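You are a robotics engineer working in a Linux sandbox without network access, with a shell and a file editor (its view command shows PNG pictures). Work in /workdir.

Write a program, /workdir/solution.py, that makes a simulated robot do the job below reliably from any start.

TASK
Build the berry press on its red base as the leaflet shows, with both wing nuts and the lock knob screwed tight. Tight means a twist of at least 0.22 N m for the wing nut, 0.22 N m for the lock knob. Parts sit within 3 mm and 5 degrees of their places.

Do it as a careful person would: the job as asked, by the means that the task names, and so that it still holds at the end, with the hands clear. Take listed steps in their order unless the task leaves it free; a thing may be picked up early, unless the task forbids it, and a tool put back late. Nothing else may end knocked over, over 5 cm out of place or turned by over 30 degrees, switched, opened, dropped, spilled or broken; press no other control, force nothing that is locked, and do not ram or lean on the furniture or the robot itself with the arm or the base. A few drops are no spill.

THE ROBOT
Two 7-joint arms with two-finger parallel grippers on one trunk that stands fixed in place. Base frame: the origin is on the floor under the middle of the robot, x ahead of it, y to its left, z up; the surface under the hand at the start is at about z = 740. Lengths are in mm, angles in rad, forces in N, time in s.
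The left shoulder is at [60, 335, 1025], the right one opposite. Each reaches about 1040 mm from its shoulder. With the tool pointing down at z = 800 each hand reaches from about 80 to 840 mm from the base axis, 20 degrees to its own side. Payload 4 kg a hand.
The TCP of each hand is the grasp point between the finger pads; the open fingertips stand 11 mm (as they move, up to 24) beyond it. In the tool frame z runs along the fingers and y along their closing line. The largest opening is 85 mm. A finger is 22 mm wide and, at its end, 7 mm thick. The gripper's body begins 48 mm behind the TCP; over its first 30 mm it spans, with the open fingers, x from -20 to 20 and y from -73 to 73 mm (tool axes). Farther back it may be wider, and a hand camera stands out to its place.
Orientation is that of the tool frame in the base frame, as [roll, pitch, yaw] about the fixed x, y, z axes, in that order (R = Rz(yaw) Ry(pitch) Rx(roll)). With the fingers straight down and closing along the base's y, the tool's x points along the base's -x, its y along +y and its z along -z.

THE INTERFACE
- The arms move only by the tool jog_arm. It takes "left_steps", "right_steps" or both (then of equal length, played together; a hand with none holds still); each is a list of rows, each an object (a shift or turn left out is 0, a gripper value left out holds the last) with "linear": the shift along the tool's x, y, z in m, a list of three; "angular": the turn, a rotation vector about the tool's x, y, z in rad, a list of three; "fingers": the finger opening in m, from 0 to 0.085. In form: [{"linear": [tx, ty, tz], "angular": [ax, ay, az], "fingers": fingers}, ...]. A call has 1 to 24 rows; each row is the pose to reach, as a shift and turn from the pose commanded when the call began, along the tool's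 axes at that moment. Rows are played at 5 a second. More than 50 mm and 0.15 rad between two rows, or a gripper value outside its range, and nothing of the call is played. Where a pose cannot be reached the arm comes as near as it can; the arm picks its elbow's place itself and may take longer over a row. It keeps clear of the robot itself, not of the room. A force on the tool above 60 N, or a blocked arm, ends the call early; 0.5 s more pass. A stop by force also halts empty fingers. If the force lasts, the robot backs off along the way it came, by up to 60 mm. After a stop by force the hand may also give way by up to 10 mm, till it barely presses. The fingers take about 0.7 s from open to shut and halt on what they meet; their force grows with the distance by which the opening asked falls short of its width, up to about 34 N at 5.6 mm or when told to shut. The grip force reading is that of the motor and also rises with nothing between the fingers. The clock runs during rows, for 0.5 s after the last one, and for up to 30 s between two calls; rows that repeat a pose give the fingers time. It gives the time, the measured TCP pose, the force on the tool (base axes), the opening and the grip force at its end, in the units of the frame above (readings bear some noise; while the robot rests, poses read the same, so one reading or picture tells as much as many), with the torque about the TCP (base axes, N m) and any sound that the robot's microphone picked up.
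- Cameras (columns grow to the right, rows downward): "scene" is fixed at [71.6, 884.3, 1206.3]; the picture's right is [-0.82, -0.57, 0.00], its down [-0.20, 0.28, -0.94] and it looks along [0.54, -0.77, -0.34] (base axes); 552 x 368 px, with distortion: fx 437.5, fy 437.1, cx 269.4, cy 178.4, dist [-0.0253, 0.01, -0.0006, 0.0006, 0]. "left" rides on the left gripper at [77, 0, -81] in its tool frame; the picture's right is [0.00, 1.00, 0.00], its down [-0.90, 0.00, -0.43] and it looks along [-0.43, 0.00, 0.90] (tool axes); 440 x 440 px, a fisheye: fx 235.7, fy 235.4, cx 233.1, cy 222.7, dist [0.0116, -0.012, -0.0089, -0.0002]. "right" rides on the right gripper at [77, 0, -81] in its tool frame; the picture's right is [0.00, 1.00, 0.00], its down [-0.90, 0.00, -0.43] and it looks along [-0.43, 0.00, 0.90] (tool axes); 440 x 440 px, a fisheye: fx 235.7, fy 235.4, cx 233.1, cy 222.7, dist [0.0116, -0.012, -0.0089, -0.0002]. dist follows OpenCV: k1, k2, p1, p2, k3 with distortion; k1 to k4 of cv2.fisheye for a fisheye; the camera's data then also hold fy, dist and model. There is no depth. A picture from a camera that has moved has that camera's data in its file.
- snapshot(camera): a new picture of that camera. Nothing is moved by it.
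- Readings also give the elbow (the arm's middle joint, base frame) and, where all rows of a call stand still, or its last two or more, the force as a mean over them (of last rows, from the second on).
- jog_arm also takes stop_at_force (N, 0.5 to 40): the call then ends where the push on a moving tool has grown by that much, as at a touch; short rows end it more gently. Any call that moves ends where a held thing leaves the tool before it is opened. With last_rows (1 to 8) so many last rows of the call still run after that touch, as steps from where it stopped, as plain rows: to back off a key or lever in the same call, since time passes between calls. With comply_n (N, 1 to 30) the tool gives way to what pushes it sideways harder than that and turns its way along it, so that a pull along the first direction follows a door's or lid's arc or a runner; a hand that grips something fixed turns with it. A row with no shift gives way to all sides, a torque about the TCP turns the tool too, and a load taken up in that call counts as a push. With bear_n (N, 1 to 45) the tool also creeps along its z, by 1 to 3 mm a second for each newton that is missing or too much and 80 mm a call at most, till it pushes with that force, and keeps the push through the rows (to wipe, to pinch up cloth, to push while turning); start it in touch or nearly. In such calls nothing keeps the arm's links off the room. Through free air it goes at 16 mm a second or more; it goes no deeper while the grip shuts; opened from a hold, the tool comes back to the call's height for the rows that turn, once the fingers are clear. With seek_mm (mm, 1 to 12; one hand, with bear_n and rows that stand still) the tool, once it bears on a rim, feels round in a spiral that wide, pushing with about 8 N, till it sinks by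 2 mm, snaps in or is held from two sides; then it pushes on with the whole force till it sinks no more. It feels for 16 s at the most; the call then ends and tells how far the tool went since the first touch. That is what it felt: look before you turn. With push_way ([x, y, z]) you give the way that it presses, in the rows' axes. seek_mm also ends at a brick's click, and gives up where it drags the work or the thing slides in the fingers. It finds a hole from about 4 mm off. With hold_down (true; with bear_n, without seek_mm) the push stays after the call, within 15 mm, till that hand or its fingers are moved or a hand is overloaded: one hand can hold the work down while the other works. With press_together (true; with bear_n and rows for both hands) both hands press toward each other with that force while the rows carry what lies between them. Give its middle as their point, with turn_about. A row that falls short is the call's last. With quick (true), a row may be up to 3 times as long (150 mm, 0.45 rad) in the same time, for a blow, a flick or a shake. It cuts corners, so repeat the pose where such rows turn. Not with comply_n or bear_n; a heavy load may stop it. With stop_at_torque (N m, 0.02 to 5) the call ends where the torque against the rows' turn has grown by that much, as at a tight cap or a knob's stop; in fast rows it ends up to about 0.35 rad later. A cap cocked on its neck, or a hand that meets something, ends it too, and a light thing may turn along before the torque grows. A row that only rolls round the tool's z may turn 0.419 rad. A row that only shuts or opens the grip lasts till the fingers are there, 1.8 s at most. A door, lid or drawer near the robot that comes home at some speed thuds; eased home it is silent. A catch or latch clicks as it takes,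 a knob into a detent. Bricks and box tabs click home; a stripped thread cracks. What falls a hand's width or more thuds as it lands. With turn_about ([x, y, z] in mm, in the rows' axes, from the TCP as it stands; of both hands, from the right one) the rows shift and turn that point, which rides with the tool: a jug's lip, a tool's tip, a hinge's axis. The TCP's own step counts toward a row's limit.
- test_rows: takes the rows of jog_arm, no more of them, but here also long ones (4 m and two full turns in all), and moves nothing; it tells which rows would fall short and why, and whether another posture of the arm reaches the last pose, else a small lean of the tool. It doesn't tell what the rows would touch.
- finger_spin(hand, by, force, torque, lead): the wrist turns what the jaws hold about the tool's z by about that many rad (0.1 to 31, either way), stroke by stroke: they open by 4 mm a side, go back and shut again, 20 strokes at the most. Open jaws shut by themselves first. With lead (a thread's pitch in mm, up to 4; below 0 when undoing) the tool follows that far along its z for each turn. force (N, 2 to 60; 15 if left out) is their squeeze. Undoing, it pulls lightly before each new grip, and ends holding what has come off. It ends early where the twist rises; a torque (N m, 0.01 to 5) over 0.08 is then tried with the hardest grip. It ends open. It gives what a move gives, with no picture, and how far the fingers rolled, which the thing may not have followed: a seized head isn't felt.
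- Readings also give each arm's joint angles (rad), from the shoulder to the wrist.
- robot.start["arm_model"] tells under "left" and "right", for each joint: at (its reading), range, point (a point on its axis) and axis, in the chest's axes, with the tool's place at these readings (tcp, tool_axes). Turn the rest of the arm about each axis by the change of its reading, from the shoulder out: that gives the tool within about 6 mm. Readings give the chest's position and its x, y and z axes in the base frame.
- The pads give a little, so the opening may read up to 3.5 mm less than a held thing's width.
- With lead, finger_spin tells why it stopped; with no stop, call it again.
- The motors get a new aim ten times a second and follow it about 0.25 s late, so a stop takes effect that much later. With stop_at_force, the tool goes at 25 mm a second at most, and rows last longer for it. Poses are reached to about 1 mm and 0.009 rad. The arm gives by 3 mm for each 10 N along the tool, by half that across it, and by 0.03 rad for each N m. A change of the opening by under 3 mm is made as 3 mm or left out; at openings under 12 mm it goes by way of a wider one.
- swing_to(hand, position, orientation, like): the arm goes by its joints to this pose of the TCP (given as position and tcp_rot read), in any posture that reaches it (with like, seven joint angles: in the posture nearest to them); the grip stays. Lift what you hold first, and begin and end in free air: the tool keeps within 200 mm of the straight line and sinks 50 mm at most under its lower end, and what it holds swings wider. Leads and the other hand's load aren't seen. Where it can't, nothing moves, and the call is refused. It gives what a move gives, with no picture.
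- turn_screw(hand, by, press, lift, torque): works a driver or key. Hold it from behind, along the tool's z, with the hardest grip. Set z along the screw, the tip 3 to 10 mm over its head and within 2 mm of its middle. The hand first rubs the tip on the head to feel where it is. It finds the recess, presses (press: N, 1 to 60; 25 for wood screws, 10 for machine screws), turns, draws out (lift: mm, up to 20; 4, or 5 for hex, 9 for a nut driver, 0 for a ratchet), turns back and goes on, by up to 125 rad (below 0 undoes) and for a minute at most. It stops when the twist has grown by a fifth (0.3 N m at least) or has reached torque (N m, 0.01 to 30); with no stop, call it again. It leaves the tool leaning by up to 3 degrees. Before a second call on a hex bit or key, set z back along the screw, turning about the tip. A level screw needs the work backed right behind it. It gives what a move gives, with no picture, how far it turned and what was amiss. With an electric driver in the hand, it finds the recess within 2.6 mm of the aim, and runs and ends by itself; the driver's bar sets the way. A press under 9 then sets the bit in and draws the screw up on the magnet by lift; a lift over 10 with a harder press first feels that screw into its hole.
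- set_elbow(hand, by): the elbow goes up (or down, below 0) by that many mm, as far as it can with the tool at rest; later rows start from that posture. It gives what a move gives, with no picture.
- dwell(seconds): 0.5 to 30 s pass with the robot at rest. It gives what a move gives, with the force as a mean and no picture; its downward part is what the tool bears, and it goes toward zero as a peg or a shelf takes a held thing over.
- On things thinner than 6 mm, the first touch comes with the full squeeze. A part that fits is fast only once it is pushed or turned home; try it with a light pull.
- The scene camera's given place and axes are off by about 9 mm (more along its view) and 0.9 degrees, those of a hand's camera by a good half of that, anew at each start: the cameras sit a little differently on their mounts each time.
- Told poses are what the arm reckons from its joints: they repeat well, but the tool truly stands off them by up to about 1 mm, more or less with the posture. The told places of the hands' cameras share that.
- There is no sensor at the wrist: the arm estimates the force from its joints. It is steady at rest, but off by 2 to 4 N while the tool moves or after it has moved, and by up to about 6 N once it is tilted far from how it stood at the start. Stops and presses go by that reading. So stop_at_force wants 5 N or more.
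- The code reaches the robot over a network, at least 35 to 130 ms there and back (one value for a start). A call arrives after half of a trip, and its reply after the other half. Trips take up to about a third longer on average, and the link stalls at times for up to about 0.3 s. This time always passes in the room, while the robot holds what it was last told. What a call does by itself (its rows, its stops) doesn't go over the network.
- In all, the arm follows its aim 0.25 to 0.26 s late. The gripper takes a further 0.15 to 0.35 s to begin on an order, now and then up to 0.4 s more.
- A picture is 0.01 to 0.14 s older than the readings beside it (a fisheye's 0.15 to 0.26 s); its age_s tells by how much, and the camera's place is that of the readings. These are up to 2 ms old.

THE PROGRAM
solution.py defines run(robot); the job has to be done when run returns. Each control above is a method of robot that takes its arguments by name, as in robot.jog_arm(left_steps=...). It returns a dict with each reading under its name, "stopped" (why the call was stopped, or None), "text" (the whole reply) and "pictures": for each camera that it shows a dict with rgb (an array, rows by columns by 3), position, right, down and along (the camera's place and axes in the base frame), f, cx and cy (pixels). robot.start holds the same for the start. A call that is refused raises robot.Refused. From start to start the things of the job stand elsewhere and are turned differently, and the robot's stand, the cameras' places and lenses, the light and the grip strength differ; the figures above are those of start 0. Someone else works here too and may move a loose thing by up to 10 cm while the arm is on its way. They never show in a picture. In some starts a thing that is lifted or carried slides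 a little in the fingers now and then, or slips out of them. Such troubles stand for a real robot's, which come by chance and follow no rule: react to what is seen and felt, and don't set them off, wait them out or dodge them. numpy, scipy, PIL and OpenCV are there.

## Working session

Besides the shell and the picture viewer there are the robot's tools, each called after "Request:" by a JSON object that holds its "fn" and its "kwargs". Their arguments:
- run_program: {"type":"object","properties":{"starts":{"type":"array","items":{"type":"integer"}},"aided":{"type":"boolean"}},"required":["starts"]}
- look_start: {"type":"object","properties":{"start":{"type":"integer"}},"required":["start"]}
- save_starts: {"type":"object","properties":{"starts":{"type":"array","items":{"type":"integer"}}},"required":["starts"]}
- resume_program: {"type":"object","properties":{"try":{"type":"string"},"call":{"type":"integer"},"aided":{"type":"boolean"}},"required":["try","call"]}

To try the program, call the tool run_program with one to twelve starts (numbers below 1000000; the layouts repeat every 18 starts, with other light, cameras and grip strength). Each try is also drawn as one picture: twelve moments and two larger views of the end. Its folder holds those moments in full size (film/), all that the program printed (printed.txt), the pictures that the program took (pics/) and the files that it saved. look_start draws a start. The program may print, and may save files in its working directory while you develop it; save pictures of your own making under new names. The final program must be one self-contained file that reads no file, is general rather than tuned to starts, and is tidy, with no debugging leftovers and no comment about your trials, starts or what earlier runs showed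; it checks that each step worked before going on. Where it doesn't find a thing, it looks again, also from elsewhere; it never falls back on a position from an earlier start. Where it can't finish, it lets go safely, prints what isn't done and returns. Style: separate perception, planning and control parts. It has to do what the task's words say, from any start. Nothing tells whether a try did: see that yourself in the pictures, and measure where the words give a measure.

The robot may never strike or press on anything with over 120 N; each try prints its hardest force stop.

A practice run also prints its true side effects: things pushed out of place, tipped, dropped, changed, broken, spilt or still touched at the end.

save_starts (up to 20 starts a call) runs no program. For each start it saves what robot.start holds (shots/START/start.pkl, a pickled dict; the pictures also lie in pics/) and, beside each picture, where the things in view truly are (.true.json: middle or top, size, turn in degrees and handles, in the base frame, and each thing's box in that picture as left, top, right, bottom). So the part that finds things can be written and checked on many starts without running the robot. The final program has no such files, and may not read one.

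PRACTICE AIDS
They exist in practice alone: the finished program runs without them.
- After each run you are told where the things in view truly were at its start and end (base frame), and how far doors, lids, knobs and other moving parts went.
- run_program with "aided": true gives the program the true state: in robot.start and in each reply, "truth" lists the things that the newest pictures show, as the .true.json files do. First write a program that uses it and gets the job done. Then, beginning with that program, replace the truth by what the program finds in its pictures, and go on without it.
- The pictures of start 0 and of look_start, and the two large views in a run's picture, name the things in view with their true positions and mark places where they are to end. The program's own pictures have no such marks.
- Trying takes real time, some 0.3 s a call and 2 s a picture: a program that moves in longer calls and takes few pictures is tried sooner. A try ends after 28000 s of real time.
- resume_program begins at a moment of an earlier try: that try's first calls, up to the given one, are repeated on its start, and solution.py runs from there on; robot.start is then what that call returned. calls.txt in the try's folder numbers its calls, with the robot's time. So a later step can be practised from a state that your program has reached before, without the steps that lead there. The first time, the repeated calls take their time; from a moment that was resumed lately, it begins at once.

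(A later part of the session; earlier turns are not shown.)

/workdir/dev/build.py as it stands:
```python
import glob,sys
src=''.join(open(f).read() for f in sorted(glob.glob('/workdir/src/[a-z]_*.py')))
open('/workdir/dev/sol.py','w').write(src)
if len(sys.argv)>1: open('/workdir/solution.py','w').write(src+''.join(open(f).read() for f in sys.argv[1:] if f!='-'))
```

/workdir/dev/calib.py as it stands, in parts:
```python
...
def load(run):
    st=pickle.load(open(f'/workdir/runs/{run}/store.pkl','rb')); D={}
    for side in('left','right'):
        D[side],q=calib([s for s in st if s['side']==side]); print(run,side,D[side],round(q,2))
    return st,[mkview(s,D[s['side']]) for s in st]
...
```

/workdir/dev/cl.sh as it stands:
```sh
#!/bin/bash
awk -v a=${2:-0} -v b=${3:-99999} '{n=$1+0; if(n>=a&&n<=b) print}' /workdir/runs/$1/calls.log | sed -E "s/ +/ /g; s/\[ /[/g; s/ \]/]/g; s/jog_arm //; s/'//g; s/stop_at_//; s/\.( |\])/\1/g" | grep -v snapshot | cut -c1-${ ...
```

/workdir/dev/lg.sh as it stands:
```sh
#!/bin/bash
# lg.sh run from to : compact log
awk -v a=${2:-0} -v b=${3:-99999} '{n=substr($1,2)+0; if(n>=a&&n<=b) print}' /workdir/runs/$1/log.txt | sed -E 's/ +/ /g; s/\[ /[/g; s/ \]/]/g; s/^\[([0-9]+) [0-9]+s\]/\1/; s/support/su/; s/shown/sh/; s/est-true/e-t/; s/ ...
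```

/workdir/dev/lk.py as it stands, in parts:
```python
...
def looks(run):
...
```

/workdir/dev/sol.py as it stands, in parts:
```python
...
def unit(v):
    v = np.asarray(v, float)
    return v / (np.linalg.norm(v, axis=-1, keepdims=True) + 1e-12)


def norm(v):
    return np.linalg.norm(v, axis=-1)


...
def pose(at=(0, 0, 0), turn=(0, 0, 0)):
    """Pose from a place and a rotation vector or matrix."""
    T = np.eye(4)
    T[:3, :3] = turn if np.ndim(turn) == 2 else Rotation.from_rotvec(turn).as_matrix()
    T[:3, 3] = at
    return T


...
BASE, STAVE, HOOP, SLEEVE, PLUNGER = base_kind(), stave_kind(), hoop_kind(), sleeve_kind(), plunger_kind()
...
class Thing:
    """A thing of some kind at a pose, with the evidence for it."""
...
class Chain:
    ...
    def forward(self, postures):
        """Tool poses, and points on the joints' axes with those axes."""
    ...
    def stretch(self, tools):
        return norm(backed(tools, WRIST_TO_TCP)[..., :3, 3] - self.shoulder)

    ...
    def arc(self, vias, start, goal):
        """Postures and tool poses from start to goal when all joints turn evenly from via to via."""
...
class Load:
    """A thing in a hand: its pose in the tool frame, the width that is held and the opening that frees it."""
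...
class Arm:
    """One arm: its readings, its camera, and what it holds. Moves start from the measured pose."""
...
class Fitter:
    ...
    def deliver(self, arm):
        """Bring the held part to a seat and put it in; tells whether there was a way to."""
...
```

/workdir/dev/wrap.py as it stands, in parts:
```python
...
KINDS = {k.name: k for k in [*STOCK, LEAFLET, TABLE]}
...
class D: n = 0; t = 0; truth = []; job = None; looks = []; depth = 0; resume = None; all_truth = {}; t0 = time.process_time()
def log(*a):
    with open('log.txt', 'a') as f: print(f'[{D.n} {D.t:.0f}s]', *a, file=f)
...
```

```bash
cd /workdir; cat src/d_planning.py | sed -n 420,710p
```

```text
    def way_out(self, thing):
        """The shortest level slide (often none) after which a thing can be lifted, or None."""
        skin = carry(thing.pose, thing.kind.skin)
        sunk = min(self.gap(skin[None] + Z * 3, 0.0, [thing])[0], 0)
        slides = [heading(angle) * far for far in (20, 40, 65, 95, 130) for angle in np.arange(16) * np.pi / 8]
        for slide in [np.zeros(3)] + slides:
            shifts = np.vstack([np.linspace(0, 1, 7)[1:, None] * slide + Z * 3, slide + Z * np.array([[8], [14], [22], [32], [45], [60]])])
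            gaps = self.gap(skin + shifts[:, None], 0.0, [thing])
            if gaps.min() > max(sunk, -2) - 1.5 and (not slide.any() or gaps[6:].min() > 3):
                return slide
        return None

    def spots(self, kind, near, drop=0):
        """Free places on the table, or a little over it, where a thing can be let go for a new grasp; their costs,
        and the rise from there."""
        grid = carry(self.table.pose, lattice(np.arange(-300, 200, 25), np.arange(-500, 501, 25), [0]))
        free = np.min([thing.gap(grid + Z * z, 0.0, 250) for thing in self.things for z in (4, 45)], axis=0)
        edge = carry(inverse(self.table.pose), grid)[:, 0] + TABLE_HALF[0]
        extent = max(norm(kind.corners[:, :2]).max(), 0.7 * kind.radius)
        far = np.min([norm((grid - arm.chain.shoulder)[:, :2]) for arm in self.arms], axis=0)
        costs = 2 * ramp(free - extent, 100, 15) + 2 * ramp(far, 540, 740) + 2 * ramp(far, 420, 300) \
            + ramp(edge - extent, 70, 20) + norm(grid - near) / 500
        costs[(free < extent + 15) | (edge < extent + 20)] = np.inf
        places, prices = [], []
        for _ in range(7):
            spot, cost = grid[costs.argmin()], costs.min()
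            costs[norm(grid - spot) < 110] = np.inf
            for rest in kind.rests:
                for yaw in np.arange(1 if kind.round and abs(rest[2, 2]) > 0.99 else 12) * np.pi / 6:
                    places.append(pose(spot + Z * drop, Z * yaw) @ rest)
                    prices.append(cost + 2.5 * np.arccos(rest[2, 2]) ** 2)
        return np.array(places), np.array(prices), LIFT

    def best_pick(self, thing, places, costs, rise):
        """The best way to take a thing so that it can be put at one of the places, or None."""
        kind, slide, best = thing.kind, self.way_out(thing), None
        for shallower in (0, 2, 4) if slide is not None else ():
            if best and best.cost < min(costs) + 3 + shallower:
                break
            grasps = grasps_of(kind).drawn_back(shallower)
            picks = self.ways(kind, thing.pose[None], [norm(slide) / 20], grasps, LIFT, self.arms, [thing], slide)
            order = list(dict.fromkeys(picks.grasp))
            for batch in (order[first:first + 16] for first in range(0, len(order), 16)):
                some = picks[np.isin(picks.grasp, batch)]
                if best and best.cost < some.cost[0] + min(costs) + 1:
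                    break
                arms = [arm for arm in self.arms if arm in some.arm]
                puts = self.ways(kind, places, costs, grasps.only(batch), rise, arms, [thing], margin=2.5)
                match = (some.grasp[:, None] == np.array(batch)[puts.grasp]) & (some.arm[:, None] == puts.arm)
                some.cost = some.cost + np.where(match, puts.cost, np.inf).min(1, initial=np.inf)
                some = some.cheapest_first()
                if some and (not best or some.cost[0] < best.cost):
                    best = some[0]
                    best.thing, best.slide = thing, slide
        return best

    def grasp_costs(self, thing, poses, slide=np.zeros(3)):
        """What the easiest of a sample of grasps would cost with the thing at each of some poses; HOPELESS where none is free."""
        grasps = grasps_of(thing.kind).drawn_back(1.5)
        sample = np.random.RandomState(0).permutation(len(grasps.poses))[:480 // len(turns_of(thing.kind))]
        skins = carry(poses, thing.kind.skin) + slide
        lifts = np.min([self.gap(skins + Z * up, 0.0, [thing]) for up in (12, 25, 45)], axis=0) > 0
        costs = np.full(len(poses), HOPELESS)
        if lifts.any():
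            ways = self.ways(thing.kind, poses[lifts], np.zeros(len(poses)), grasps.only(sample), LIFT, self.arms, [thing], slide)
            np.minimum.at(costs, np.nonzero(lifts)[0][ways.place], ways.cost)
        return costs

    def hemmed_in(self, thing, base):
        """Whether a part that lies near the base could not be taken once the parts before it are in."""
        if norm((thing.middle - base.pose[:3, 3])[:2]) > 250:
            return False
        later = copy.copy(self)
        earlier = [kind for kind in (STAVE, HOOP, CROSSBAR) if kind is STAVE or PARTS.index(kind) < PARTS.index(thing.kind)]
        later.things = [other for other in self.things if other.kind not in PARTS]
        later.things += [Thing(kind, seat) for kind in earlier for seat in seats_of(kind, base)]
        slide = later.way_out(thing)
        return slide is None or later.grasp_costs(thing, thing.pose[None], slide)[0] == HOPELESS

    def awkward(self, thing, T):
        """How badly a thing would lie at this pose: far off, hemmed in, near the table's edge, or where it was pushed from."""
        skin, middle = carry(T, thing.kind.skin[::4]), carry(T, thing.kind.middle)
        far = min(norm((middle - arm.chain.shoulder)[:2]) for arm in self.arms)
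        edge = (TABLE_HALF - abs(carry(inverse(self.table.pose), skin)[:, :2])).min()
        hemmed = sum(ramp(other.gap(skin, 0.0, 90).mean(), 90, 0) * min(other.kind.high[2] / 100, 1) for other in self.without(thing))
        again = sum(ramp(norm(middle - spot), 40, 10) for spot in self.shoved_from)
        return 4 * ramp(far, 600, 900) + 3 * hemmed + 4 * ramp(edge, 70, 10) + 2 * again

    def shoves(self, thing):
        """Pushes along the table that meet nothing: (price, contact, slide, fingers' opening, the thing's pose afterwards)."""
        skin, runs = carry(thing.pose, thing.kind.skin) - thing.middle, np.arange(10, 121, 10)
        sunk = min(self.gap(skin[None] + thing.middle + 3 * Z, 0.0, [thing])[0], 0)
        for way in circle(1, 0, 16):
            side = np.cross(Z, way)
            broad = np.ptp(skin @ side)
            for offset in (0, 0.33 * broad, -0.33 * broad)[:3 if broad > 60 and not (thing.kind.round and abs(thing.pose[2, 2]) > 0.9) else 1]:
                rears = [(skin @ way)[abs(skin @ side - offset - shift) < 7].min(initial=0) for shift in (-7, 7)]
                contact = thing.middle * [1, 1, 0] + side * offset + way * min(rears)
                poses = pushed(thing, contact, way, runs)
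                free = self.gap(carry(poses, thing.kind.skin) + 3 * Z, 0.0, [thing]) > sunk - 1.5
                ends = np.arange(np.cumprod(free).sum())[:0:-2]
                if len(ends):
                    costs = ndimage.convolve1d(self.grasp_costs(thing, poses[ends]), [0.2, 0.6, 0.2])
                    prices = costs + [self.awkward(thing, T) for T in poses[ends]] + runs[ends] / 120 + np.ptp(rears) / 10
                    end = ends[prices.argmin()]
                    opening = 0 if offset or broad < 35 else 14 if broad < 80 else 40
                    yield prices.min(), contact, way * runs[end], opening, poses[end]

    def best_shove(self, thing):
        """The best way to push a thing along the table with the fingertips to where it is easier to take, or None."""
        best = None
        for price, contact, slide, opening, end in sorted(self.shoves(thing), key=lambda shove: shove[0]):
            if best and best.cost < price + 1:
                break
            slide = slide + 8 * unit(slide)
            ways = self.free(self.behind(thing, contact, unit(slide), opening), LIFT, self.arms, [thing], slide)
            if ways and (not best or ways.cost[0] / 2 + price < best.cost):
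                best = ways[0]
                best.cost, best.thing, best.slide, best.end = best.cost / 2 + price, thing, slide, end
        return best

    def behind(self, thing, contact, way, opening):
        """Ways to put the fingertips on the table just behind the spot at which a thing is to be pushed."""
        tools = np.array([aimed(Z * 0, out * np.sin(tilt) - Z * np.cos(tilt), out * flip) for out in circle(1, 0, 12)
                          for tilt in (0.01, 0.35, 0.6, 0.85) for flip in (1, -1)])
        balls, rows = gripper_balls(opening), []
        tools = backed(tools, fingertip(opening))
        tools = shifted(tools, Z * (TABLE_Z + 2.5 - (carry(tools, balls[:, :3])[..., 2] - balls[:, 3]).min(1))[:, None])
        left = np.ones(len(tools), bool)
        for gap in (13, 19, 26, 34):
            there = shifted(tools, contact - way * gap)
            points = np.concatenate([carry(backed(there, back), balls[:, :3]) for back in (0, 15)], 1)
            clear = thing.gap(points.reshape(-1, 3), np.tile(balls[:, 3], 2 * len(tools)), 5).reshape(len(tools), -1).min(1) > 3
            rows += [(T, gap / 30 + abs(T[:3, 1] @ way) * (opening > 0) + 1 + T[2, 2]) for T in there[clear & left]]
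            left &= ~clear
        return Ways(tool=np.reshape([T for T, _ in rows], (-1, 4, 4)), cost=np.array([cost for _, cost in rows]),
                    width=np.full(len(rows), opening), opening=np.full(len(rows), opening))

    def best_twist(self, thing, centre, twist):
        """The most upright way to have the fingers round a nut or knob in which the hand can go through its strokes.
        The tool's axis passes through the centre."""
        rows = [(aimed(centre, out * np.sin(tilt) - Z * np.cos(tilt), out) @ pose(Z * (depth - fingertip(twist.opening)), Z * roll),
                 8 * tilt + (twist.depths[0] - depth) / 4)
                for out in circle(1, 0, 16) for tilt in np.radians(np.arange(0, 31, 3)) for roll in twist.rolls for depth in twist.depths]
        tools, costs = map(np.array, zip(*rows))
        widths = np.full(len(rows), twist.opening)
        ways = self.free(Ways(tool=tools, cost=costs, width=widths, opening=widths), 10, self.arms, [thing])
        ways.cost = ways.cost + 0.5 * ways.posture[:, 6] ** 2
        ways = ways.cheapest_first()
        for way in (ways[k] for k in range(len(ways))):
            path = twist.rehearsal(way.tool, centre)
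            if way.arm.chain.stretch(path).max() < LONGEST_REACH - 5 and self.hand_gap(path, twist.opening, [thing]).min() > 2:
                postures = way.arm.chain.track(way.posture, path)
                if postures is not None and way.arm.chain.slack(postures) > 0.25:
                    return way
        return None

    def lack(self, arm, tools, height):
        """How far hand and load are short of a height over the table."""
        low = carry(tools, np.vstack([gripper_balls(85)[::7, :3], arm.load_points]))[..., 2].min(1)
        return np.maximum(TABLE_Z + height - low, 0)

    def hoisted(self, arm, tools, height):
        """The poses raised to a height, and drawn in where that is out of reach."""
        tools = shifted(tools, Z * self.lack(arm, tools, height)[:, None])
        wrist = backed(tools, WRIST_TO_TCP)[:, :3, 3] - arm.chain.shoulder
        over = norm(wrist[:, :2]) - np.sqrt(np.maximum(LONGEST_REACH ** 2 - wrist[:, 2] ** 2, 0))
        return shifted(tools, -unit(wrist * [1, 1, 0]) * np.maximum(over, 0)[:, None])

    def vias(self, arm, posture, height, fold, tuck):
        """Postures from the arm's own to another; between them it is tucked in by a share, and raised to a height."""
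        vias = np.linspace(arm.posture, posture, 4)
        vias[:, 1:4] += tuck * (self.homes[arm][1][1:4] - vias[:, 1:4])
        for _ in range(2):
            tools = arm.chain.forward(vias)[0]
            angle = self.lack(arm, tools, height) / norm((tools[:, :3, 3] - arm.chain.shoulder)[:, :2])
            vias = vias + np.outer(angle, [0, -1 - fold, 0, fold, 0, 0, 0])
        return np.vstack([arm.posture, np.clip(vias, arm.chain.low + 0.1, arm.chain.high - 0.1), posture])

    def risk(self, arm, path, width):
        """A price, in rows, for how near hand and load come to anything on a path."""
        tools = stepped([arm.pose, *path], STEP / 2, TURN / 2)
        tools = np.concatenate([[arm.pose], tools])
        gaps, beyond = self.hand_gap(tools, width, cap=30), 0
        if arm.load:
            load = carry(tools, arm.load_points)
            gaps = np.minimum(gaps, self.gap(load, 0.0, cap=30))
            beyond = (abs(carry(inverse(self.table.pose), load.mean(1))[:, :2]) > TABLE_HALF - 30).any(1).sum()
        needed = [min(gaps[end], 4) - 1.5 + 6 * ramp(norm((tools - tools[end])[:, :3, 3]), 30, 130) for end in (0, -1)]
        if (gaps < np.minimum(*needed)).any():
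            return np.inf
        return 6 * (ramp(gaps, 30, 0) ** 2).sum() + beyond

    def arm_is_free(self, arm, postures, tools):
        gaps = self.arm_gap(arm, postures, tools)
        return gaps.min() > min(gaps[0] - 8, 0)

    def follows(self, arm, posture, tools):
        """The postures of the arm along a path, or None where it would fall short or strike something."""
        postures = arm.chain.track(posture, np.array(tools))
        return postures if postures is not None and self.arm_is_free(arm, postures, np.array(tools)) else None

    def route(self, arm, goal, posture, onward, width):
        """A free way to the goal from which the arm can follow the onward poses; None if there is none.
        It is a path to jog or, where that ends in a poor posture, stops (pose, posture) to swing through."""
        chain, onward = arm.chain, stepped([goal, *onward], STEP, TURN) if len(onward) else []
        options, strains = (part[0] for part in chain.postures(goal[None]))
        posture = options[(norm(options - posture) + np.where(np.isfinite(strains), 0, 1)).argmin()]
        for _ in range(4):
            posture = chain.nearer(posture, goal, 0.7)[0]
        arc = chain.arc([arm.posture, posture], arm.pose, goal)[1]
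        lines = [[arm.pose, *self.hoisted(arm, arc, height), goal] for height in TRAVEL_HEIGHTS]
        path, drift = self.best_jog(arm, lines + [[arm.pose, goal]] * int(norm(turn_between(arm.pose, goal)) < 1), posture, onward, width)
        if drift < 170:
            return path, []
        swings = [self.vias(arm, posture, height, fold, 0) for height in TRAVEL_HEIGHTS for fold in (0, 0.7)]
        swings += [self.vias(arm, posture, height, 0.7, tuck) for height in TRAVEL_HEIGHTS[3::2] for tuck in (0.5, 1)]
        arcs = [chain.arc(vias, arm.pose, goal) for vias in swings]
        other, drift = self.best_jog(arm, [tools for _, tools in arcs], posture, onward, width)
        if drift < 170:
            return other, []
        if self.follows(arm, posture, [goal, *onward]) is not None:
            prices = [len(tools) + self.risk(arm, tools, width) if self.arm_is_free(arm, postures, tools) else np.inf
                      for postures, tools in arcs]
            if np.isfinite(min(prices)):
                vias = swings[np.argmin(prices)]
                vias = vias[1:-1][(norm(np.diff(vias, axis=0)) > 0.05)[:-1]]
                return [], [*zip(chain.forward(vias)[0], vias), (goal, posture)]
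        return next(((path, []) for path in (path, other) if path is not None), None)

    def way_to_the_open(self, arm, width):
        """A path to jog toward the free air before the arm's shoulder, from where routes are easier; None if there is none."""
        down = turned(arm.pose, unit(np.cross(arm.pose[:3, 2], -Z)) * np.arccos(np.clip(-arm.pose[2, 2], -1, 1)), arm.pose[:3, 3])
        for share, righted in ((1, 1), (1, 0.5), (1, 0), (0.5, 0.5), (0.5, 0), (0.25, 0)):
            goal = shifted(blend(arm.pose, down, righted), share * (arm.chain.shoulder + [380, 0, 90] - arm.pose[:3, 3]))
            lines = [[arm.pose, shifted(arm.pose, Z * up), goal] for up in (0, 80, 160)]
            path = self.best_jog(arm, lines, arm.posture, [], width)[0]
            if path is not None:
                return path
        return None

    def best_jog(self, arm, lines, posture, onward, width):
        """The cheapest of the lines that the arm can follow, and how far its elbow ends from where the posture has it."""
        paths = [stepped(line, STEP, TURN) for line in lines]
        prices = [len(path) + self.risk(arm, path, width) for path in paths]
        for k in np.argsort(prices)[:min(np.isfinite(prices).sum(), 3)]:
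            postures = self.follows(arm, arm.posture, [arm.pose, *paths[k], *onward])
            if postures is not None:
                there, wanted = arm.chain.elbows(np.array([postures[len(paths[k])], posture]))
                cramped = arm.chain.slack(postures[len(paths[k]):]) < min(arm.chain.slack(posture) - 0.1, 0.15)
                return paths[k], norm(there - wanted) * (len(paths[k]) > 5) + 200 * cramped
        return None, np.inf

    def vantage(self, arms, eyes, aims, costs, width=85):
        """The best way to bring a hand's camera to one of the eyes, looking along its aim; or None."""
        rolls = [heading(k * np.pi / 4 + 0.01) for k in range(8)]
        tools = np.array([aimed(eye, aim, roll) for eye, aim in zip(eyes, aims) for roll in rolls]) @ inverse(CAMERA)
        best = None
        for arm in arms:
            posture, strain = self.reachable(arm, tools)
            effort = 0.25 * abs(posture - arm.posture)[:, 4:].max(1) + arm.parked
            ways = Ways(tool=tools, posture=posture, eye=np.repeat(eyes, len(rolls), 0), arm=np.full(len(tools), arm),
                        cost=np.repeat(costs, len(rolls)) + strain + effort).cheapest_first()[:60]
            if len(ways):
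                ways = ways[self.hand_gap(ways.tool, width, cap=20) > 15]
            if len(ways) and (best is None or ways.cost[0] < best.cost):
                best = ways[0]
        return best

    def overhead(self, arms, eye):
        """A way to look down from the eye, or a little outward if that is out of reach."""
        out = unit((eye - min((arm.chain.shoulder for arm in arms), key=lambda shoulder: norm(shoulder - eye))) * [1, 1, 0])
        slants = np.array([-0.1, 0.05, 0.2, 0.35, 0.5])
        return self.vantage(arms, [eye] * len(slants), out * slants[:, None] - Z, 4 * abs(slants))

    def viewpoint(self, arms, target, distance, used, skip=(), width=85):
        """A way to look at a target from a side that differs from the eyes used so far."""
        sides = np.vstack([circle(np.sin(slant), np.cos(slant), 8, slant) for slant in (0.25, 0.6, 0.95)])
        eyes = target + distance * sides
        spots = target + circle(12, 3, 6)
        hidden = [np.mean([thing.hides(spots, eye) for thing in self.without(*skip)], axis=1).max() for eye in eyes]
        known = sum(6 * ramp(norm(sides - unit(eye - target)), 0.8, 0.3) for eye in used)
        return self.vantage(arms, eyes, -sides, 8 * np.array(hidden) + known, width)
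```

```bash
cd /workdir; grep -n "swing" runs/014_start3012/calls.txt | tail -5 | cut -c1-400;  grep -n -B3 -A6 "cannot swing" runs/014_start3006/log.txt | cut -c1-200; grep -c swing_to runs/014_*/calls.log
```

```text
268:268 418.5 s swing_to
269:269 421.8 s swing_to
270:270 424.1 s swing_to
271:271 425.2 s swing_to
335:335 537.1 s swing_to
43-[192 297s] FETCH stave at [887.6 407.8 746. ] left tilt 38 w 36 cost 3.1 direct True slide [0. 0. 0.]
44-[196 307s]  confirm moved 0.4 turn 0.2 est-true [-0.7 -0.9  0. ] tilt 90/90 yaw -22/-43
45-[206 319s]  in hand support 0.77 shown 0.86 moved [0.2 0.6 0.2] turn [0.1 0.2 0. ] est-true [-0.2 -0.4 -0.1] tilt 90/90 yaw -131/29
46:[209 327s] MISHAP the arm cannot swing there (it found no way there; nothing moved)
47-[217 337s]  in hand support 0.70 shown 0.86 moved [-0.3 -0.1 -0.2] turn [ 0.2  2.6 -0.1] est-true [ 0.4 -0.1  0.7] tilt 3/0 yaw 136/-44
48-[221 344s]  in hand support 0.74 shown 0.92 moved [ 0.4  0.1 -0.4] turn [ 0.   0.1 -0. ] est-true [0.3 1.  0.5] tilt 0/2 yaw 136/-44
49-[221 344s]  press support 0.69 shown 0.47 moved [-0.2  0.5  1.2] est-true [ 0.3 -0.3  1.2] tilt 0/0 yaw -89/-88
50-[224 366s]  SEEK 4 
51-[227 368s]  in hand support 0.74 shown 0.59 moved [ 2.8 -0.3 -1.9] turn [-0.1  3.2 -0.5] est-true [ 0.3  1.3 -2.9] tilt 2/1 yaw 136/-44
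52-[227 368s]  release at [588.3  52.3 835.1] tool tilt 56 F [ 4.4 -1.2  6.7]
runs/014_start3006/calls.log:30
runs/014_start3007/calls.log:12
runs/014_start3008/calls.log:28
runs/014_start3009/calls.log:19
runs/014_start3010/calls.log:24
runs/014_start3011/calls.log:15
runs/014_start3012/calls.log:11
runs/014_start3013/calls.log:15
runs/014_start3014/calls.log:13
runs/014_start3015/calls.log:9
runs/014_start3016/calls.log:14
runs/014_start3017/calls.log:27
```

```bash
cd /workdir; cat dev/lk.py; cat dev/data.py | head -40; ls runs/014_start3012
```

```text
from data import *
import sol
from sol import *
KINDS={k.name:k for k in [*STOCK,LEAFLET,TABLE]}
def looks(run):
    d=glob.glob(f'/workdir/runs/{run}')[0]; out=[]
    with open(d+'/looks.pkl','rb') as f:
        while True:
            try: L=pickle.load(f)
            except EOFError: break
            v=View.__new__(View); v.__dict__.update(L['view']); v.rgb=cv2.imdecode(v.rgb,1); L['view']=v
            L['things']=[Thing(KINDS[t[0]],t[1]) for t in L['things']]; out.append(L)
    return out
def true_of(L,kind,near):
    c=[t for t in L['truth'] if NAMES.get(t['name'].split()[-1])==kind.name]
    return min(c,key=lambda t:norm(t['centre']-near)) if c else None
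def sheet(ims,cols,name):
    while len(ims)%cols: ims.append(0*ims[0])
    cv2.imwrite('/workdir/view/'+name+'.png',np.vstack([np.hstack(ims[i:i+cols]) for i in range(0,len(ims),cols)]))
def label(im,s): cv2.putText(im,str(s),(4,16),0,.5,(0,255,255),1,cv2.LINE_AA); return im
def state(run,call=10**9):
    d=glob.glob(f'/workdir/runs/{run}')[0]
    n=max(k for k in (int(f.split('_')[-1][:-4]) for f in glob.glob(d+'/state_*.pkl')) if k<=call)
    st=pickle.load(open(f'{d}/state_{n}.pkl','rb')); st['T']=[]
    for nme,T,su,co,sh in st['things']:
        t=Thing(KINDS[nme],T); t.support,t.colour,t.shown=su,co,sh; st['T'].append(t)
    st['tab']=Thing(TABLE,st['table']); return st
def pics(run,a,b,st,width=85):
    """views of the pictures between two calls"""
    d=glob.glob(f'/workdir/runs/{run}')[0]; out=[]
    rows=[l.split() for l in open(d+'/calls.log') if ' snapshot ' in l]
    files=sorted((int(f.split('/')[-1].split('_')[0]),f) for f in glob.glob(d+'/pics/*.json') if 'true' not in f)
    for r,(n,f) in zip(rows,[x for x in files if x[0]]):
        n=int(r[0])
        if a<=n<=b:
            p=json.load(open(f)); p['rgb']=cv2.imread(f[:-4]+'png')[...,::-1].copy(); side='left' in f.split('/')[-1]
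            tool=told_pose(p)@inverse(CAMERA); v=View(p,tool@st['arms'][1-side][0],[(width,tool)]); v.gain=st['arms'][1-side][1]; v.balance(st['table']); v.n=n; out.append(v)
    return out
import sys,pickle,glob,json,time; sys.path.insert(0,'/workdir/dev')
import numpy as np
np.set_printoptions(suppress=True,precision=2,linewidth=200)
SURVEYS={int(d.split('start')[1]):d for d in glob.glob('/workdir/runs/00[45]_start*')}
NAMES={'base':'base','stave':'stave','hoop':'hoop','sleeve':'sleeve','plunger':'plunger','crossbar':'crossbar','nut':'wing nut','handle':'handle','knob':'lock knob','rack':'rack','rest':'rest'}
def truth(s):
    T={}
    for f in glob.glob(f'/workdir/shots/{s}/pics/*.true.json'):
        d=json.load(open(f))
        for t in (d if isinstance(d,list) else d.get('things',d)): T[(t['name'],tuple(t['centre']))]=t
    return [dict(t,kind=NAMES[t['name'].split()[-1]]) for t in T.values()]
def store(s): return pickle.load(open(SURVEYS[s]+'/store.pkl','rb'))
def start(s): return pickle.load(open(f'/workdir/shots/{s}/start.pkl','rb'))
def survey(s):
    import sol,os
    st=store(s); f=f'/workdir/dev/cache_mount{s}.pkl'
    if os.path.exists(f): M=pickle.load(open(f,'rb'))
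    else:
        M={k:sol.calibrate_mount([x['pic'] for x in st if x['side']==k]) for k in('left','right')}; pickle.dump(M,open(f,'wb'))
    x,y,yaw=pickle.load(open(SURVEYS[s]+'/table.pkl','rb')); table=sol.pose([x,y,740],sol.Z*yaw); V=[]
    for x in st:
        T=sol.pose(x['p'],x['R']); v=sol.View(x['pic'],sol.camera_pose(x['pic'],T,M[x['side']]),[(85,T)]); v.balance(table); v.name=x['name']; v.side=x['side']; V.append(v)
    return table,V
def overlay(view,things,centre=None,span=200,size=440,others=()):
    import sol,cv2
    if centre is None: M=np.eye(3)[:2]*size/440
    else:
        c=view.project(np.array(centre,float)); k=size/(span*235/np.linalg.norm(view.eye-centre)); M=np.array([[k,0,size/2-k*c[0]],[0,k,size/2-k*c[1]]])
    im=cv2.warpAffine(np.clip(view.rgb*view.gain,0,255).astype(np.uint8)[...,::-1],M,(size,size),flags=cv2.INTER_CUBIC)
    for i,t in enumerate(things):
        P,_,_=t.lines_in(view,others)
        if len(P):
            for p in view.project(sol.carry(t.pose,P))@M[:,:2].T+M[:,2]: cv2.circle(im,tuple(int(a*16) for a in p),14,[(0,255,0),(255,0,0),(255,0,255),(255,255,0)][i%4],-1,cv2.LINE_AA,4)
    return im
def world(s):
    import sol
    table,L,F=pickle.load(open(f'/workdir/dev/cache_world{s}.pkl','rb')); K={k.name:k for k in sol.STOCK}; out=[sol.Thing(sol.LEAFLET,L)]
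    for n,T,sc in F: t=sol.Thing(K[n],T); t.support=sc; t.colour=t.shown=1; out.append(t)
    return table,out
calls.log
calls.txt
film
film.png
log.txt
looks.pkl
pics
printed.txt
solution.py
state_119.pkl
state_154.pkl
state_190.pkl
state_252.pkl
state_290.pkl
state_46.pkl
state_81.pkl
```

```bash
cd /workdir; cat > dev/x4.py <<'E'


D.resume = '/workdir/runs/014_start3012/state_290.pkl'
def plan(job):
    L = []
    with open('/workdir/runs/014_start3012/looks.pkl', 'rb') as f:
        while True:
            try: L.append(pickle.load(f))
            except EOFError: break
    L = [l for l in L if l['call'] <= 335][-1]
    arm = job.arms[0]; arm.parked = False
    fitted = list(job.fitted)
    job.room.things = [next((f for f in fitted if norm(f.pose[:3, 3] - t[1][:3, 3]) < 5), None) or Thing(KINDS[t[0]], t[1]) for t in L['things']]
    arm.load = Load(STAVE, L['load'][1], 12, 22)
    old = Arm.swing
    def swing(s, goal, posture):
        ps, ts = s.chain.arc([s.posture, posture], s.pose, goal)
        a, b = s.pose[:3, 3], goal[:3, 3]; u = unit(b - a); d = ts[:, :3, 3] - a
        off = norm(d - np.clip(d @ u, 0, norm(b - a))[:, None] * u).max(); sink = min(a[2], b[2]) - ts[:, 2, 3].min()
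        log('swing', np.round(s.posture, 2).tolist(), np.round(posture, 2).tolist(), a, b, f'off {off:.0f} sink {sink:.0f} stretch {s.chain.stretch(goal):.0f}', 'low', s.chain.low.round(2).tolist())
        try: return old(s, goal, posture)
        except Mishap:
            if abs(posture - s.posture).max() < 0.1: raise
            mid = (s.posture + posture) / 2
            return swing(s, s.chain.forward(mid[None])[0][0], mid) and swing(s, goal, posture)
    Arm.swing = swing
    try: job.deliver(arm)
    except Mishap: pass
    raise SystemExit
E
python3 dev/build.py dev/wrap.py dev/x4.py
```

```text
(no output)
```

Request:
{"fn": "resume_program", "kwargs": {"try": "014_start3012", "call": 335, "aided": true}}

```text
start 3012: the program ran to its end; ended at 580 s after 28 calls; force stops 0; side effects: none; picture: runs/015_start3012/film.png
truly, at the start (base frame, mm): berry press base middle [664.0, -64.0, 849.0], turned 15.0 degrees; oak stave middle [851.0, 290.0, 746.0], turned -44.0 degrees; oak stave middle [554.0, 164.0, 763.0], turned 6.0 degrees; oak stave middle [718.0, 372.0, 746.0], turned 138.0 degrees; oak stave middle [623.0, 320.0, 797.0], turned -93.0 degrees; oak stave middle [542.0, 457.0, 746.0], turned 56.0 degrees; oak stave middle [830.0, 160.0, 746.0], turned -80.0 degrees; oak stave middle [756.0, 341.0, 754.0], turned -44.0 degrees; oak stave middle [813.0, 179.0, 758.0], turned 95.0 degrees; basket hoop middle [521.0, 159.0, 751.0], turned -94.0 degrees; sieve sleeve middle [721.0, -288.0, 802.0], turned -167.0 degrees; wooden plunger middle [778.0, -413.0, 804.0], turned -163.0 degrees; press crossbar middle [459.0, -246.0, 793.0], turned -99.0 degrees; press handle middle [592.0, -300.0, 749.0], turned 108.0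 degrees; wing nut middle [540.0, -493.0, 749.0], turned -14.0 degrees; wing nut middle [726.0, -500.0, 749.0], turned -1.0 degrees
truly, at the end (base frame, mm): berry press base middle [664.0, -64.0, 849.0], turned 15.0 degrees; oak stave middle [632.0, -102.0, 837.0], turned -120.0 degrees; oak stave middle [710.0, -81.0, 837.0], turned -30.0 degrees; oak stave middle [690.0, -3.0, 837.0], turned -120.0 degrees; oak stave middle [646.0, 3.0, 837.0], turned -76.0 degrees; oak stave middle [676.0, -107.0, 837.0], turned -75.0 degrees; oak stave middle [830.0, 160.0, 746.0], turned -85.0 degrees; oak stave middle [612.0, -24.0, 837.0], turned 150.0 degrees; oak stave middle [606.0, -67.0, 837.0], turned -165.0 degrees; basket hoop middle [521.0, 159.0, 751.0], turned -94.0 degrees; sieve sleeve middle [721.0, -288.0, 802.0], turned -167.0 degrees; wooden plunger middle [778.0, -413.0, 804.0], turned -163.0 degrees; press crossbar middle [459.0, -246.0, 793.0], turned -99.0 degrees; press handle middle [592.0, -300.0, 749.0], turned 108.0 degrees; wing nut middle [540.0, -493.0, 749.0], turned -14.0 degrees; wing nut middle [726.0, -500.0, 749.0], turned -1.0 degrees
```

```bash
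cd /workdir; cut -c1-330 runs/015_start3012/log.txt | head -20; dev/cl.sh 015_start3012 0 300 200 | head
```

```text
[293 541s] swing [0.35, 0.68, 0.36, 1.3, 0.98, 0.41, 0.8] [0.47, 0.71, 0.43, 1.16, 1.54, -0.13, 0.63] [ 853.6  368.9 1100.3] [ 906.4  130.  1178.4] off 30 sink 0 stretch 621 low [-3.05, -2.2, -3.05, 0.03, -3.05, -2.04, -3.05]
[293 541s] MISHAP the arm cannot swing there (it found no way there; nothing moved)
[293 541s] swing [0.35, 0.68, 0.36, 1.3, 0.98, 0.41, 0.8] [0.41, 0.69, 0.4, 1.23, 1.26, 0.14, 0.71] [ 853.6  368.9 1100.3] [ 904.   255.4 1157.8] off 8 sink 0 stretch 607 low [-3.05, -2.2, -3.05, 0.03, -3.05, -2.04, -3.05]
[294 543s] swing [0.43, 0.7, 0.44, 1.23, 1.22, 0.12, 0.73] [0.47, 0.71, 0.43, 1.16, 1.54, -0.13, 0.63] [ 904.2  255.2 1157.4] [ 906.4  130.  1178.4] off 7 sink 0 stretch 621 low [-3.05, -2.2, -3.05, 0.03, -3.05, -2.04, -3.05]
[295 545s] swing [0.46, 0.71, 0.42, 1.16, 1.55, -0.13, 0.62] [0.59, 0.75, 0.51, 1.03, 2.1, -0.68, 0.45] [ 906.   129.9 1178.5] [ 809.3  -36.5 1110.2] off 28 sink 0 stretch 647 low [-3.05, -2.2, -3.05, 0.03, -3.05, -2.04, -3.05]
[296 548s] swing [0.59, 0.75, 0.51, 1.03, 2.09, -0.68, 0.46] [0.7, 0.78, 0.58, 0.89, 2.65, -1.22, 0.28] [ 809.   -36.7 1110.6] [ 685.9   -1.1 1021.3] off 26 sink 0 stretch 669 low [-3.05, -2.2, -3.05, 0.03, -3.05, -2.04, -3.05]
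[297 550s] swing [0.72, 0.79, 0.62, 0.9, 2.62, -1.22, 0.3] [0.7, 0.78, 0.58, 0.89, 2.65, -1.22, 0.28] [ 685.    -0.8 1021.4] [ 685.9   -1.  1021.4] off 0 sink 0 stretch 669 low [-3.05, -2.2, -3.05, 0.03, -3.05, -2.04, -3.05]
[301 553s]  in hand support 0.65 shown 0.91 moved [ 1.3  0.4 -1.7] turn [0.7 0.9 1.1] est-true [-1.   0.5  1.7] tilt 1/0 yaw -122/-120
[305 560s]  in hand support 0.65 shown 0.69 moved [-0.2 -0.2  0.1] turn [-0.  -0.  -0.1] est-true [-0.9  0.3  1.8] tilt 0/1 yaw -120/-119
[305 560s]  press support 0.63 shown 0.36 moved [ 1.1 -0.7  0.7] est-true [0.2 0.6 0.7] tilt 0/0 yaw 15/15
[308 570s]  SEEK 4 it sank and bears again, or is
[311 573s]  in hand support 0.61 shown 0.51 moved [0.  0.1 0.2] turn [-0.  0. -0.] est-true [-0.6  0.6  0.8] tilt 1/0 yaw -121/-120
[311 573s]  release at [688.4  -2.4 838.8] tool tilt 20 F [-1.2  1.   0.6]
[317 580s]  on seat support 0.63 shown 0.63 views 1 misfit 0.22 moved [0.1 0.5 0.4] est-true [ 0.3 -0.2  0.9] tilt 0/0 yaw -120/-120
291 538.9 dwell {seconds: 0.5} 
292 540.0 dwell {seconds: 0.5} 
293 540.9 r 1 p[189.8 -545.3 1094.9] F[-1.7 -0.3 -1.5] M[0.02, -0.17, -0.09] w49.6/0.1 q7 0.785 
294 543.1 swing_to {hand: left, position: [903.95, 255.42, 1157.84]} l 0 p[904.2 255.2 1157.4] F[-2 2.1 -0.4] M[-0.27, -0.17, -0.65] w12.0/37.4 q7 0.731 
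295 544.9 swing_to {hand: left, position: [906.4, 129.98, 1178.37]} l 0 p[906 129.9 1178.5] F[-2.9 2.9 0.6] M[-0.26, -0.17, -0.52] w12.0/36.7 q7 0.623 
296 547.7 swing_to {hand: left, position: [809.29, -36.53, 1110.23]} l 0 p[809 -36.7 1110.6] F[-1.1 1.4 0.3] M[-0.18, -0.15, -0.2] w12.0/36.7 q7 0.459 
297 550.1 swing_to {hand: left, position: [685.9, -1.09, 1021.32]} l 0 p[685 -0.8 1021.4] F[-1.2 1 0.2] M[-0.06, -0.21, -0.03] w12.0/37.0 q7 0.302 
298 551.0 swing_to {hand: left, position: [685.86, -1.03, 1021.37]} l 0 p[685.3 -0.8 1021.3] F[-1.2 1.2 0.2] M[-0.09, -0.21, -0.04] w12.0/36.6 q7 0.302 
299 552.1 dwell {seconds: 0.5} 
```

```bash
cd /workdir; dev/lg.sh 014_start3016 480 900 | cut -c1-150
```

```text
486 in hand su 0.71 sh 0.76 moved [-0.5 0.5 -0.4] turn [0.5 -0.2 0] e-t [1 1.1 0.9] tilt 1/0 yaw -49/-158
491 in hand su 0.74 sh 0.76 moved [0.4 -0.4 0.1] turn [0.3 0.1 0] e-t [0.2 -0.9 0.9] tilt 0/0 yaw 137/27
491 press su 0.73 sh 0.32 moved [-0.3 -1 0.1] e-t [1 0 0.1] tilt 0/0 yaw -43/-43
498 in hand su 0.67 sh 0.57 moved [-0.1 -0.1 -0.3] turn [-0 -0.1 -0] e-t [0.2 -0.8 1.3] tilt 0/0 yaw 137/27
498 release at [437.2 -505.8 852.3] tool tilt 1 F [0.2 -0.7 -0.2]
504 on seat su 0.82 sh 0.83 views 1 misfit 0.31 moved [-0.3 0.4 0.8] e-t [0.3 -0.3 1.3] tilt 0/0 yaw 137/27
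504 STATE sleeve cpu 61
504 FETCH plunger at [382.8 -903.5 804] right tilt 0 w 31 cost -0.8 direct True slide [0 0 0]
509 confirm moved 2.1 turn 0.0 e-t [1.8 -0 -0] tilt 0/0 yaw -43/-144
519 in hand su 0.53 sh 0.93 moved [-1 0.8 1.2] turn [0.3 -0 0] e-t [2.1 1.3 -0.4] tilt 0/0 yaw -58/-144
524 in hand su 0.60 sh 0.93 moved [0.7 -0.1 -0.6] turn [-0 0.1 0] e-t [0.5 -0.9 -0.4] tilt 0/0 yaw 152/66
524 press su 0.76 sh 0.35 moved [0.3 -0.2 0.2] e-t [1.3 0 0.2] tilt 0/0 yaw -43/-43
531 in hand su 0.58 sh 0.61 moved [-0.2 0.1 0.1] turn [-0 -0 -0] e-t [0.2 -1.1 -0.8] tilt 0/0 yaw 151/65
531 release at [437.2 -506.1 845.2] tool tilt 0 F [0.8 1.8 -1.1]
537 on seat su 0.78 sh 0.75 views 1 misfit 0.37 moved [-0.5 -0.2 -0.9] e-t [0.5 -1 -0.9] tilt 0/0 yaw 152/66
537 STATE plunger cpu 64
537 FETCH crossbar at [126.1 -777.7 755] right tilt 30 w 14 cost 3.1 direct True slide [0 0 0]
541 confirm moved 0.9 turn 0.1 e-t [0.2 -0.4 0] tilt 90/90 yaw 27/-153
547 MISHAP the grasp of the crossbar failed
549 SEARCH NEAR [125.2 -777.4 755]
558 missing {}
558 FETCH crossbar at [125.9 -778.1 755] right tilt 30 w 14 cost 3.4 direct True slide [0 0 0]
563 confirm moved 1.3 turn 0.1 e-t [1.9 -2 -0] tilt 90/90 yaw 27/-153
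569 MISHAP the grasp of the crossbar failed
571 SEARCH NEAR [126.9 -779 755]
580 missing {}
580 FETCH crossbar at [127 -779.2 755] right tilt 0 w 14 cost 4.9 direct True slide [0 0 0]
584 confirm moved 1.3 turn 0.1 e-t [0.7 -0.6 0] tilt 90/90 yaw 27/-153
594 in hand su 0.70 sh 0.63 moved [-2.5 0.5 -0.2] turn [0.2 0.7 0.1] e-t [0.4 -1 1.3] tilt 90/91 yaw -153/-153
599 in hand su 0.77 sh 0.63 moved [-0.1 -0 -0.1] turn [0.1 0.1 -0.1] e-t [0.5 -1.2 0.4] tilt 0/1 yaw -43/-43
599 press su 0.73 sh 0.02 moved [-1.1 -1.7 -0] e-t [0.3 -1.5 0] tilt 0/0 yaw -43/-43
605 in hand su 0.74 sh 0.59 moved [-0.2 0 0.1] turn [0.3 0.1 -0.1] e-t [0.8 -1.8 -0] tilt 0/0 yaw -43/-43
605 release at [436.8 -507.8 965] tool tilt 90 F [1.5 2.8 -1.2]
611 on seat su 0.73 sh 0.90 views 1 misfit 0.62 moved [1.6 -1 -0.2] e-t [1.5 -1.4 0.3] tilt 0/0 yaw -43/-43
611 STATE crossbar cpu 68
611 FETCH wing nut at [466 -810.3 749.2] right tilt 0 w 43.6 cost 3.5 direct True slide [0 0 0]
615 confirm moved 0.9 turn 0.3 e-t [0.4 -0.9 0.2] tilt 90/90 yaw -63/-63
623 MISHAP the wing nut did not come up
626 SEARCH NEAR [466.6 -809.7 814]
635 missing {}
635 FETCH wing nut at [457.4 -813 752.3] right tilt 0 w 43.6 cost 0.1 direct True slide [0 0 0]
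639 confirm moved 1.8 turn 0.3 e-t [1.8 0.1 0.3] tilt 0/0 yaw 97/-83
649 in hand su 0.76 sh 0.99 moved [0.9 0.5 -0.6] turn [0.1 0.2 0.1] e-t [1.6 0.1 1.3] tilt 0/0 yaw 97/-83
650 MISHAP halted on the way (stopped in row 14 (right hand): the held thing left the tool; the commanded pose is now the measured one)
651 SEARCH NEAR [501.6 -688.6 1012.7]
660 missing {}
660 FETCH wing nut at [193.8 -893.2 749.2] right tilt 0 w 43.6 cost 3.5 direct True slide [0 0 0]
664 confirm moved 0.4 turn 0.3 e-t [0.8 0.2 0.2] tilt 90/90 yaw 169/169
674 in hand su 0.77 sh 0.96 moved [0.8 0.7 -1.6] turn [-0.4 -0.2 0.2] e-t [-0.3 -0.2 1.7] tilt 90/90 yaw -11/169
678 in hand su 0.64 sh 0.96 moved [0.3 -0.1 0.1] turn [-0 -0 0.1] e-t [-1 -1.6 0.3] tilt 0/2 yaw -66/114
678 press su 0.63 sh 0.10 moved [-0.9 1.3 1] no truth
683 in hand su 0.63 sh 0.80 moved [0.3 0.1 0.4] turn [-0.1 -0.1 0.2] e-t [-0 -1.1 0.2] tilt 0/5 yaw -67/112
683 release at [513 -580.1 967.2] tool tilt 90 F [3.2 3 6.2]
689 on seat su 0.69 sh 0.93 views 1 misfit 0.54 moved [1.6 0.4 -0.1] e-t [-1.6 -1.6 -0.1] tilt 0/0 yaw -70/114
689 TWIST ('right', 0, array([-0.5, 0.5, 0 , 1.4, 0 , 1.2, 0.5]))
694 press su 0.65 sh 0.32 moved [1.4 -0.5 0.5] no truth
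694 on thread score 0.72 sh 0.91 moved [0.6 1.4 0.3] e-t [0.4 0.5 0.6] tilt 1/0 yaw 114/114
778 WRENCH True calls 7 e-t [0.6 0.9 8] tilt 0/0 yaw -66/88
779 turns 6.2
782 on thread score 0.66 sh 1.00 moved [-0.6 -0.2 -7.7] e-t [-0 0.6 0.3] tilt 0/0 yaw 88/88
782 STATE wing nut cpu 77
782 FETCH wing nut at [536.6 -735.8 749.3] right tilt 0 w 42.0 cost 4.7 direct True slide [0 0 0]
787 confirm moved 1.2 turn 0.4 e-t [0.7 1 0.3] tilt 90/90 yaw 179/179
798 in hand su 0.68 sh 0.97 moved [1.2 0.5 0.5] turn [-1 -0.3 0.7] e-t [-0.4 0.7 1.5] tilt 90/90 yaw -2/177
806 in hand su 0.71 sh 0.96 moved [0 0.1 -0] turn [-0.1 0.1 0] e-t [-0.3 0.4 0.1] tilt 0/1 yaw 159/-21
806 press su 0.60 sh 0.37 moved [-1.5 -1.4 0.3] no truth
811 MISHAP the wing nut has slipped out
812 SEARCH NEAR [359.2 -433.9 967.8]
823 missing {'wing nut': 1}
823 SEARCH EVERYWHERE wing nut
853 missing {'wing nut': 1}
853 SEARCH NEAR [428.6 -514.3 849]
863 missing {'wing nut': 1}
863 SEARCH NEAR [739 -398.9 755.8]
872 missing {'wing nut': 1}
872 SEARCH EVERYWHERE wing nut
```

```bash
cd /workdir; dev/cl.sh 014_start3016 786 813 220; echo; dev/cl.sh 014_start3016 615 626 200;  echo; dev/cl.sh 014_start3016 541 548 200; echo; dev/cl.sh 014_start3016 676 686 200
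```

```text
787 1215.2 dwell {seconds: 0.5} 
788 1216.1 r 1 p[536.1 -726.5 808.2] F[0.3 0.6 0.7] M[-0.09, 0.21, -0.01] w54.3/0.2 q7 -1.262 
789 1218.3 {force: 12} r 1 p[536.2 -726.9 768.6] F[-0.3 0 0.6] M[0.02, 0.04, -0.03] w54.3/0.1 q7 -1.272 
790 1219.2 {force: 12} r 2 p[534.8 -727.3 763.8] F[2.5 2 -0.4] M[-0.25, 0.46, -0.01] w54.3/0.0 q7 -1.271 
791 1220.0 r 1 p[536.4 -726.2 761.6] F[1.8 0.6 2] M[0.0, 0.42, -0.01] w54.3/0.0 q7 -1.276 
792 1222.1 r 2 p[536.7 -726.3 763.1] F[-0.2 1.7 2.9] M[-0.06, 0.29, -0.04] w42.4/39.3 q7 -1.276 
793 1223.1 r 2 p[536.7 -726.3 763.1] F[0.2 1.4 2.8] M[-0.06, 0.26, -0.04] w42.4/38.8 q7 -1.276 
794 1224.5 {force: 25} r 4 p[536.5 -726.5 775.9] F[0.8 1.4 -0.9] M[-0.17, 0.39, -0.05] w42.4/39.0 q7 -1.279 
795 1225.6 r 3 p[536.4 -725.9 826.6] F[2.1 0.6 -0.8] M[-0.06, 0.46, 0.04] w42.4/39.2 q7 -1.248 
796 1226.7 dwell {seconds: 0.5} 
798 1228.0 dwell {seconds: 0.5} 
799 1231.6 swing_to {hand: right, position: [505.29, -694.89, 1072.21]} r 0 p[505.6 -695 1072.5] F[1.8 1 -1.2] M[-0.2, 0.42, -0.09] w42.4/38.9 q7 -1.255 
800 1234.4 swing_to {hand: right, position: [393.61, -530.49, 1106.62]} r 0 p[393.4 -530.2 1107] F[3.9 1.2 -0.5] M[-0.14, 0.53, -0.17] w42.4/39.3 q7 -0.682 
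801 1237.2 swing_to {hand: right, position: [321.44, -481.17, 1031.8]} r 0 p[322.1 -481.2 1031.9] F[1.7 0 0.7] M[0.36, 0.15, 0.05] w42.4/39.3 q7 -0.115 
802 1239.5 swing_to {hand: right, position: [309.93, -444.62, 1024.95]} r 0 p[310.1 -444.4 1025.4] F[0.7 0.3 0.6] M[0.21, 0.07, 0.05] w42.4/38.8 q7 0.443 
803 1241.2 swing_to {hand: right, position: [360.4, -419.6, 993.81]} r 0 p[360.4 -420 993.7] F[2.1 0.5 2.5] M[0.55, 0.0, -0.1] w42.4/38.7 q7 0.436 
804 1242.3 dwell {seconds: 0.5} 
806 1243.4 dwell {seconds: 0.5} 
807 1244.4 r 1 p[359.1 -421.6 987.5] F[1.4 1.5 3.3] M[0.7, -0.01, 0.01] w42.4/38.8 q7 0.429 
808 1246.2 {force: 10} r 6 p[359.2 -420.9 976.9] F[2.7 1.4 2.6] M[0.5, 0.02, -0.09] w30.4/0.1 q7 0.405 stopped in row 6 (right hand): the held thing left the tool; the commanded pose is now the measured one
809 1247.3 dwell {seconds: 0.5} 
811 1248.5 dwell {seconds: 0.5} 
812 1250.1 dwell {seconds: 1} 
813 1253.8 r 15 p[446.5 -306.7 891.3] F[0.3 0.1 1.3] M[0.12, 0.08, 0.22] w84.7/0.0 q7 0.681 

615 906.4 dwell {seconds: 0.5} 
616 907.4 r 1 p[457.5 -815.4 807] F[3 1.2 -0.2] M[-0.22, 0.61, 0.16] w53.6/0.1 q7 1.515 
617 909.5 {force: 12} r 1 p[457.9 -815 768.6] F[0.8 1.7 1.1] M[-0.2, 0.23, 0.14] w53.6/0.0 q7 1.524 
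618 910.4 {force: 12} r 2 p[459.4 -814.1 763.4] F[-2.6 -2.3 -0.4] M[0.37, -0.19, 0.11] w53.6/0.0 q7 1.534 
619 912.3 r 2 p[458.5 -814.2 763.9] F[0.4 -0.7 0] M[0.15, 0.25, 0.04] w43.5/40.1 q7 1.534 
620 913.3 r 2 p[458.5 -814.2 763.9] F[0.4 -0.6 -0.1] M[0.14, 0.24, 0.05] w43.5/39.8 q7 1.534 
621 914.6 {force: 25} r 4 p[458.3 -814.5 778.5] F[2 -0.9 0.4] M[0.2, 0.52, -0.04] w43.5/39.7 q7 1.531 
622 915.8 r 2 p[459.3 -813.5 827.6] F[-0.6 1.9 1.4] M[-0.31, 0.11, -0.09] w34.0/0.0 q7 1.511 stopped in row 2 (right hand): the held thing left the tool; the commanded pose is now the measured one
623 917.4 dwell {seconds: 1} 
624 919.0 dwell {seconds: 1} 
625 920.3 {force: 20} r 3 p[459.3 -813.6 848.5] F[0.3 0.1 0.9] M[0.0, 0.17, -0.05] w0.0/28.9 q7 1.504 
626 921.3 r 2 p[459.3 -813.7 892.7] F[0.9 0.7 2.1] M[-0.11, 0.31, -0.06] w0.0/28.9 q7 1.491 

541 802.5 dwell {seconds: 0.5} 
542 803.3 r 1 p[142 -809.3 811.7] F[-1.7 1.4 2] M[-0.2, -0.2, -0.14] w31.9/0.1 q7 0.435 
543 805.4 {force: 12} r 1 p[132.4 -791.3 777.2] F[0.7 0.6 0.8] M[-0.14, 0.05, 0.04] w31.9/0.0 q7 0.459 
544 806.7 {force: 12} r 2 p[131.6 -789 773.6] F[1.4 1.2 2.5] M[-0.35, 0.06, 0.14] w31.9/0.0 q7 0.461 
545 808.1 r 2 p[131.6 -789.2 774.2] F[1.3 0.8 3.6] M[-0.24, 0.13, 0.15] w20.7/40.1 q7 0.461 
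546 809.0 r 2 p[131.6 -789.2 774.1] F[1.3 0.7 3.9] M[-0.22, 0.12, 0.14] w20.7/40.0 q7 0.461 
547 810.4 r 2 p[131.5 -789.4 773] F[1.1 0.3 2.2] M[-0.16, 0.05, 0.05] w31.9/0.1 q7 0.461 
548 811.8 {force: 20} r 3 p[135.4 -797.9 790.4] F[0.8 3.1 -1.9] M[-0.17, 0.21, 0.05] w31.9/0.0 q7 0.454 

676 992.1 dwell {seconds: 0.5} 
678 993.3 dwell {seconds: 0.5} 
679 994.4 r 1 p[499.9 -587 987.9] F[1.3 3.3 3.4] M[-0.53, 0.83, -0.61] w43.5/39.8 q7 -0.26 
680 996.1 {force: 10} r 6 p[501.7 -585.5 976.9] F[1.1 2.5 5] M[-0.55, 0.85, -0.33] w43.5/39.1 q7 -0.227 
681 997.2 dwell {seconds: 0.5} 
683 998.4 dwell {seconds: 0.5} 
684 999.9 r 2 p[501.3 -586.4 975.9] F[1.6 1.6 3.8] M[-0.53, 0.87, -0.27] w54.0/0.1 q7 -0.225 
685 1001.4 {force: 15} r 4 p[478.1 -595.5 976.3] F[2.7 2.5 0.6] M[-0.31, 0.59, -0.38] w54.0/0.1 q7 -0.22 
686 1002.4 r 2 p[431 -613.8 976.4] F[3 2.1 2.1] M[-0.36, 0.68, -0.28] w54.0/0.0 q7 -0.215 
```

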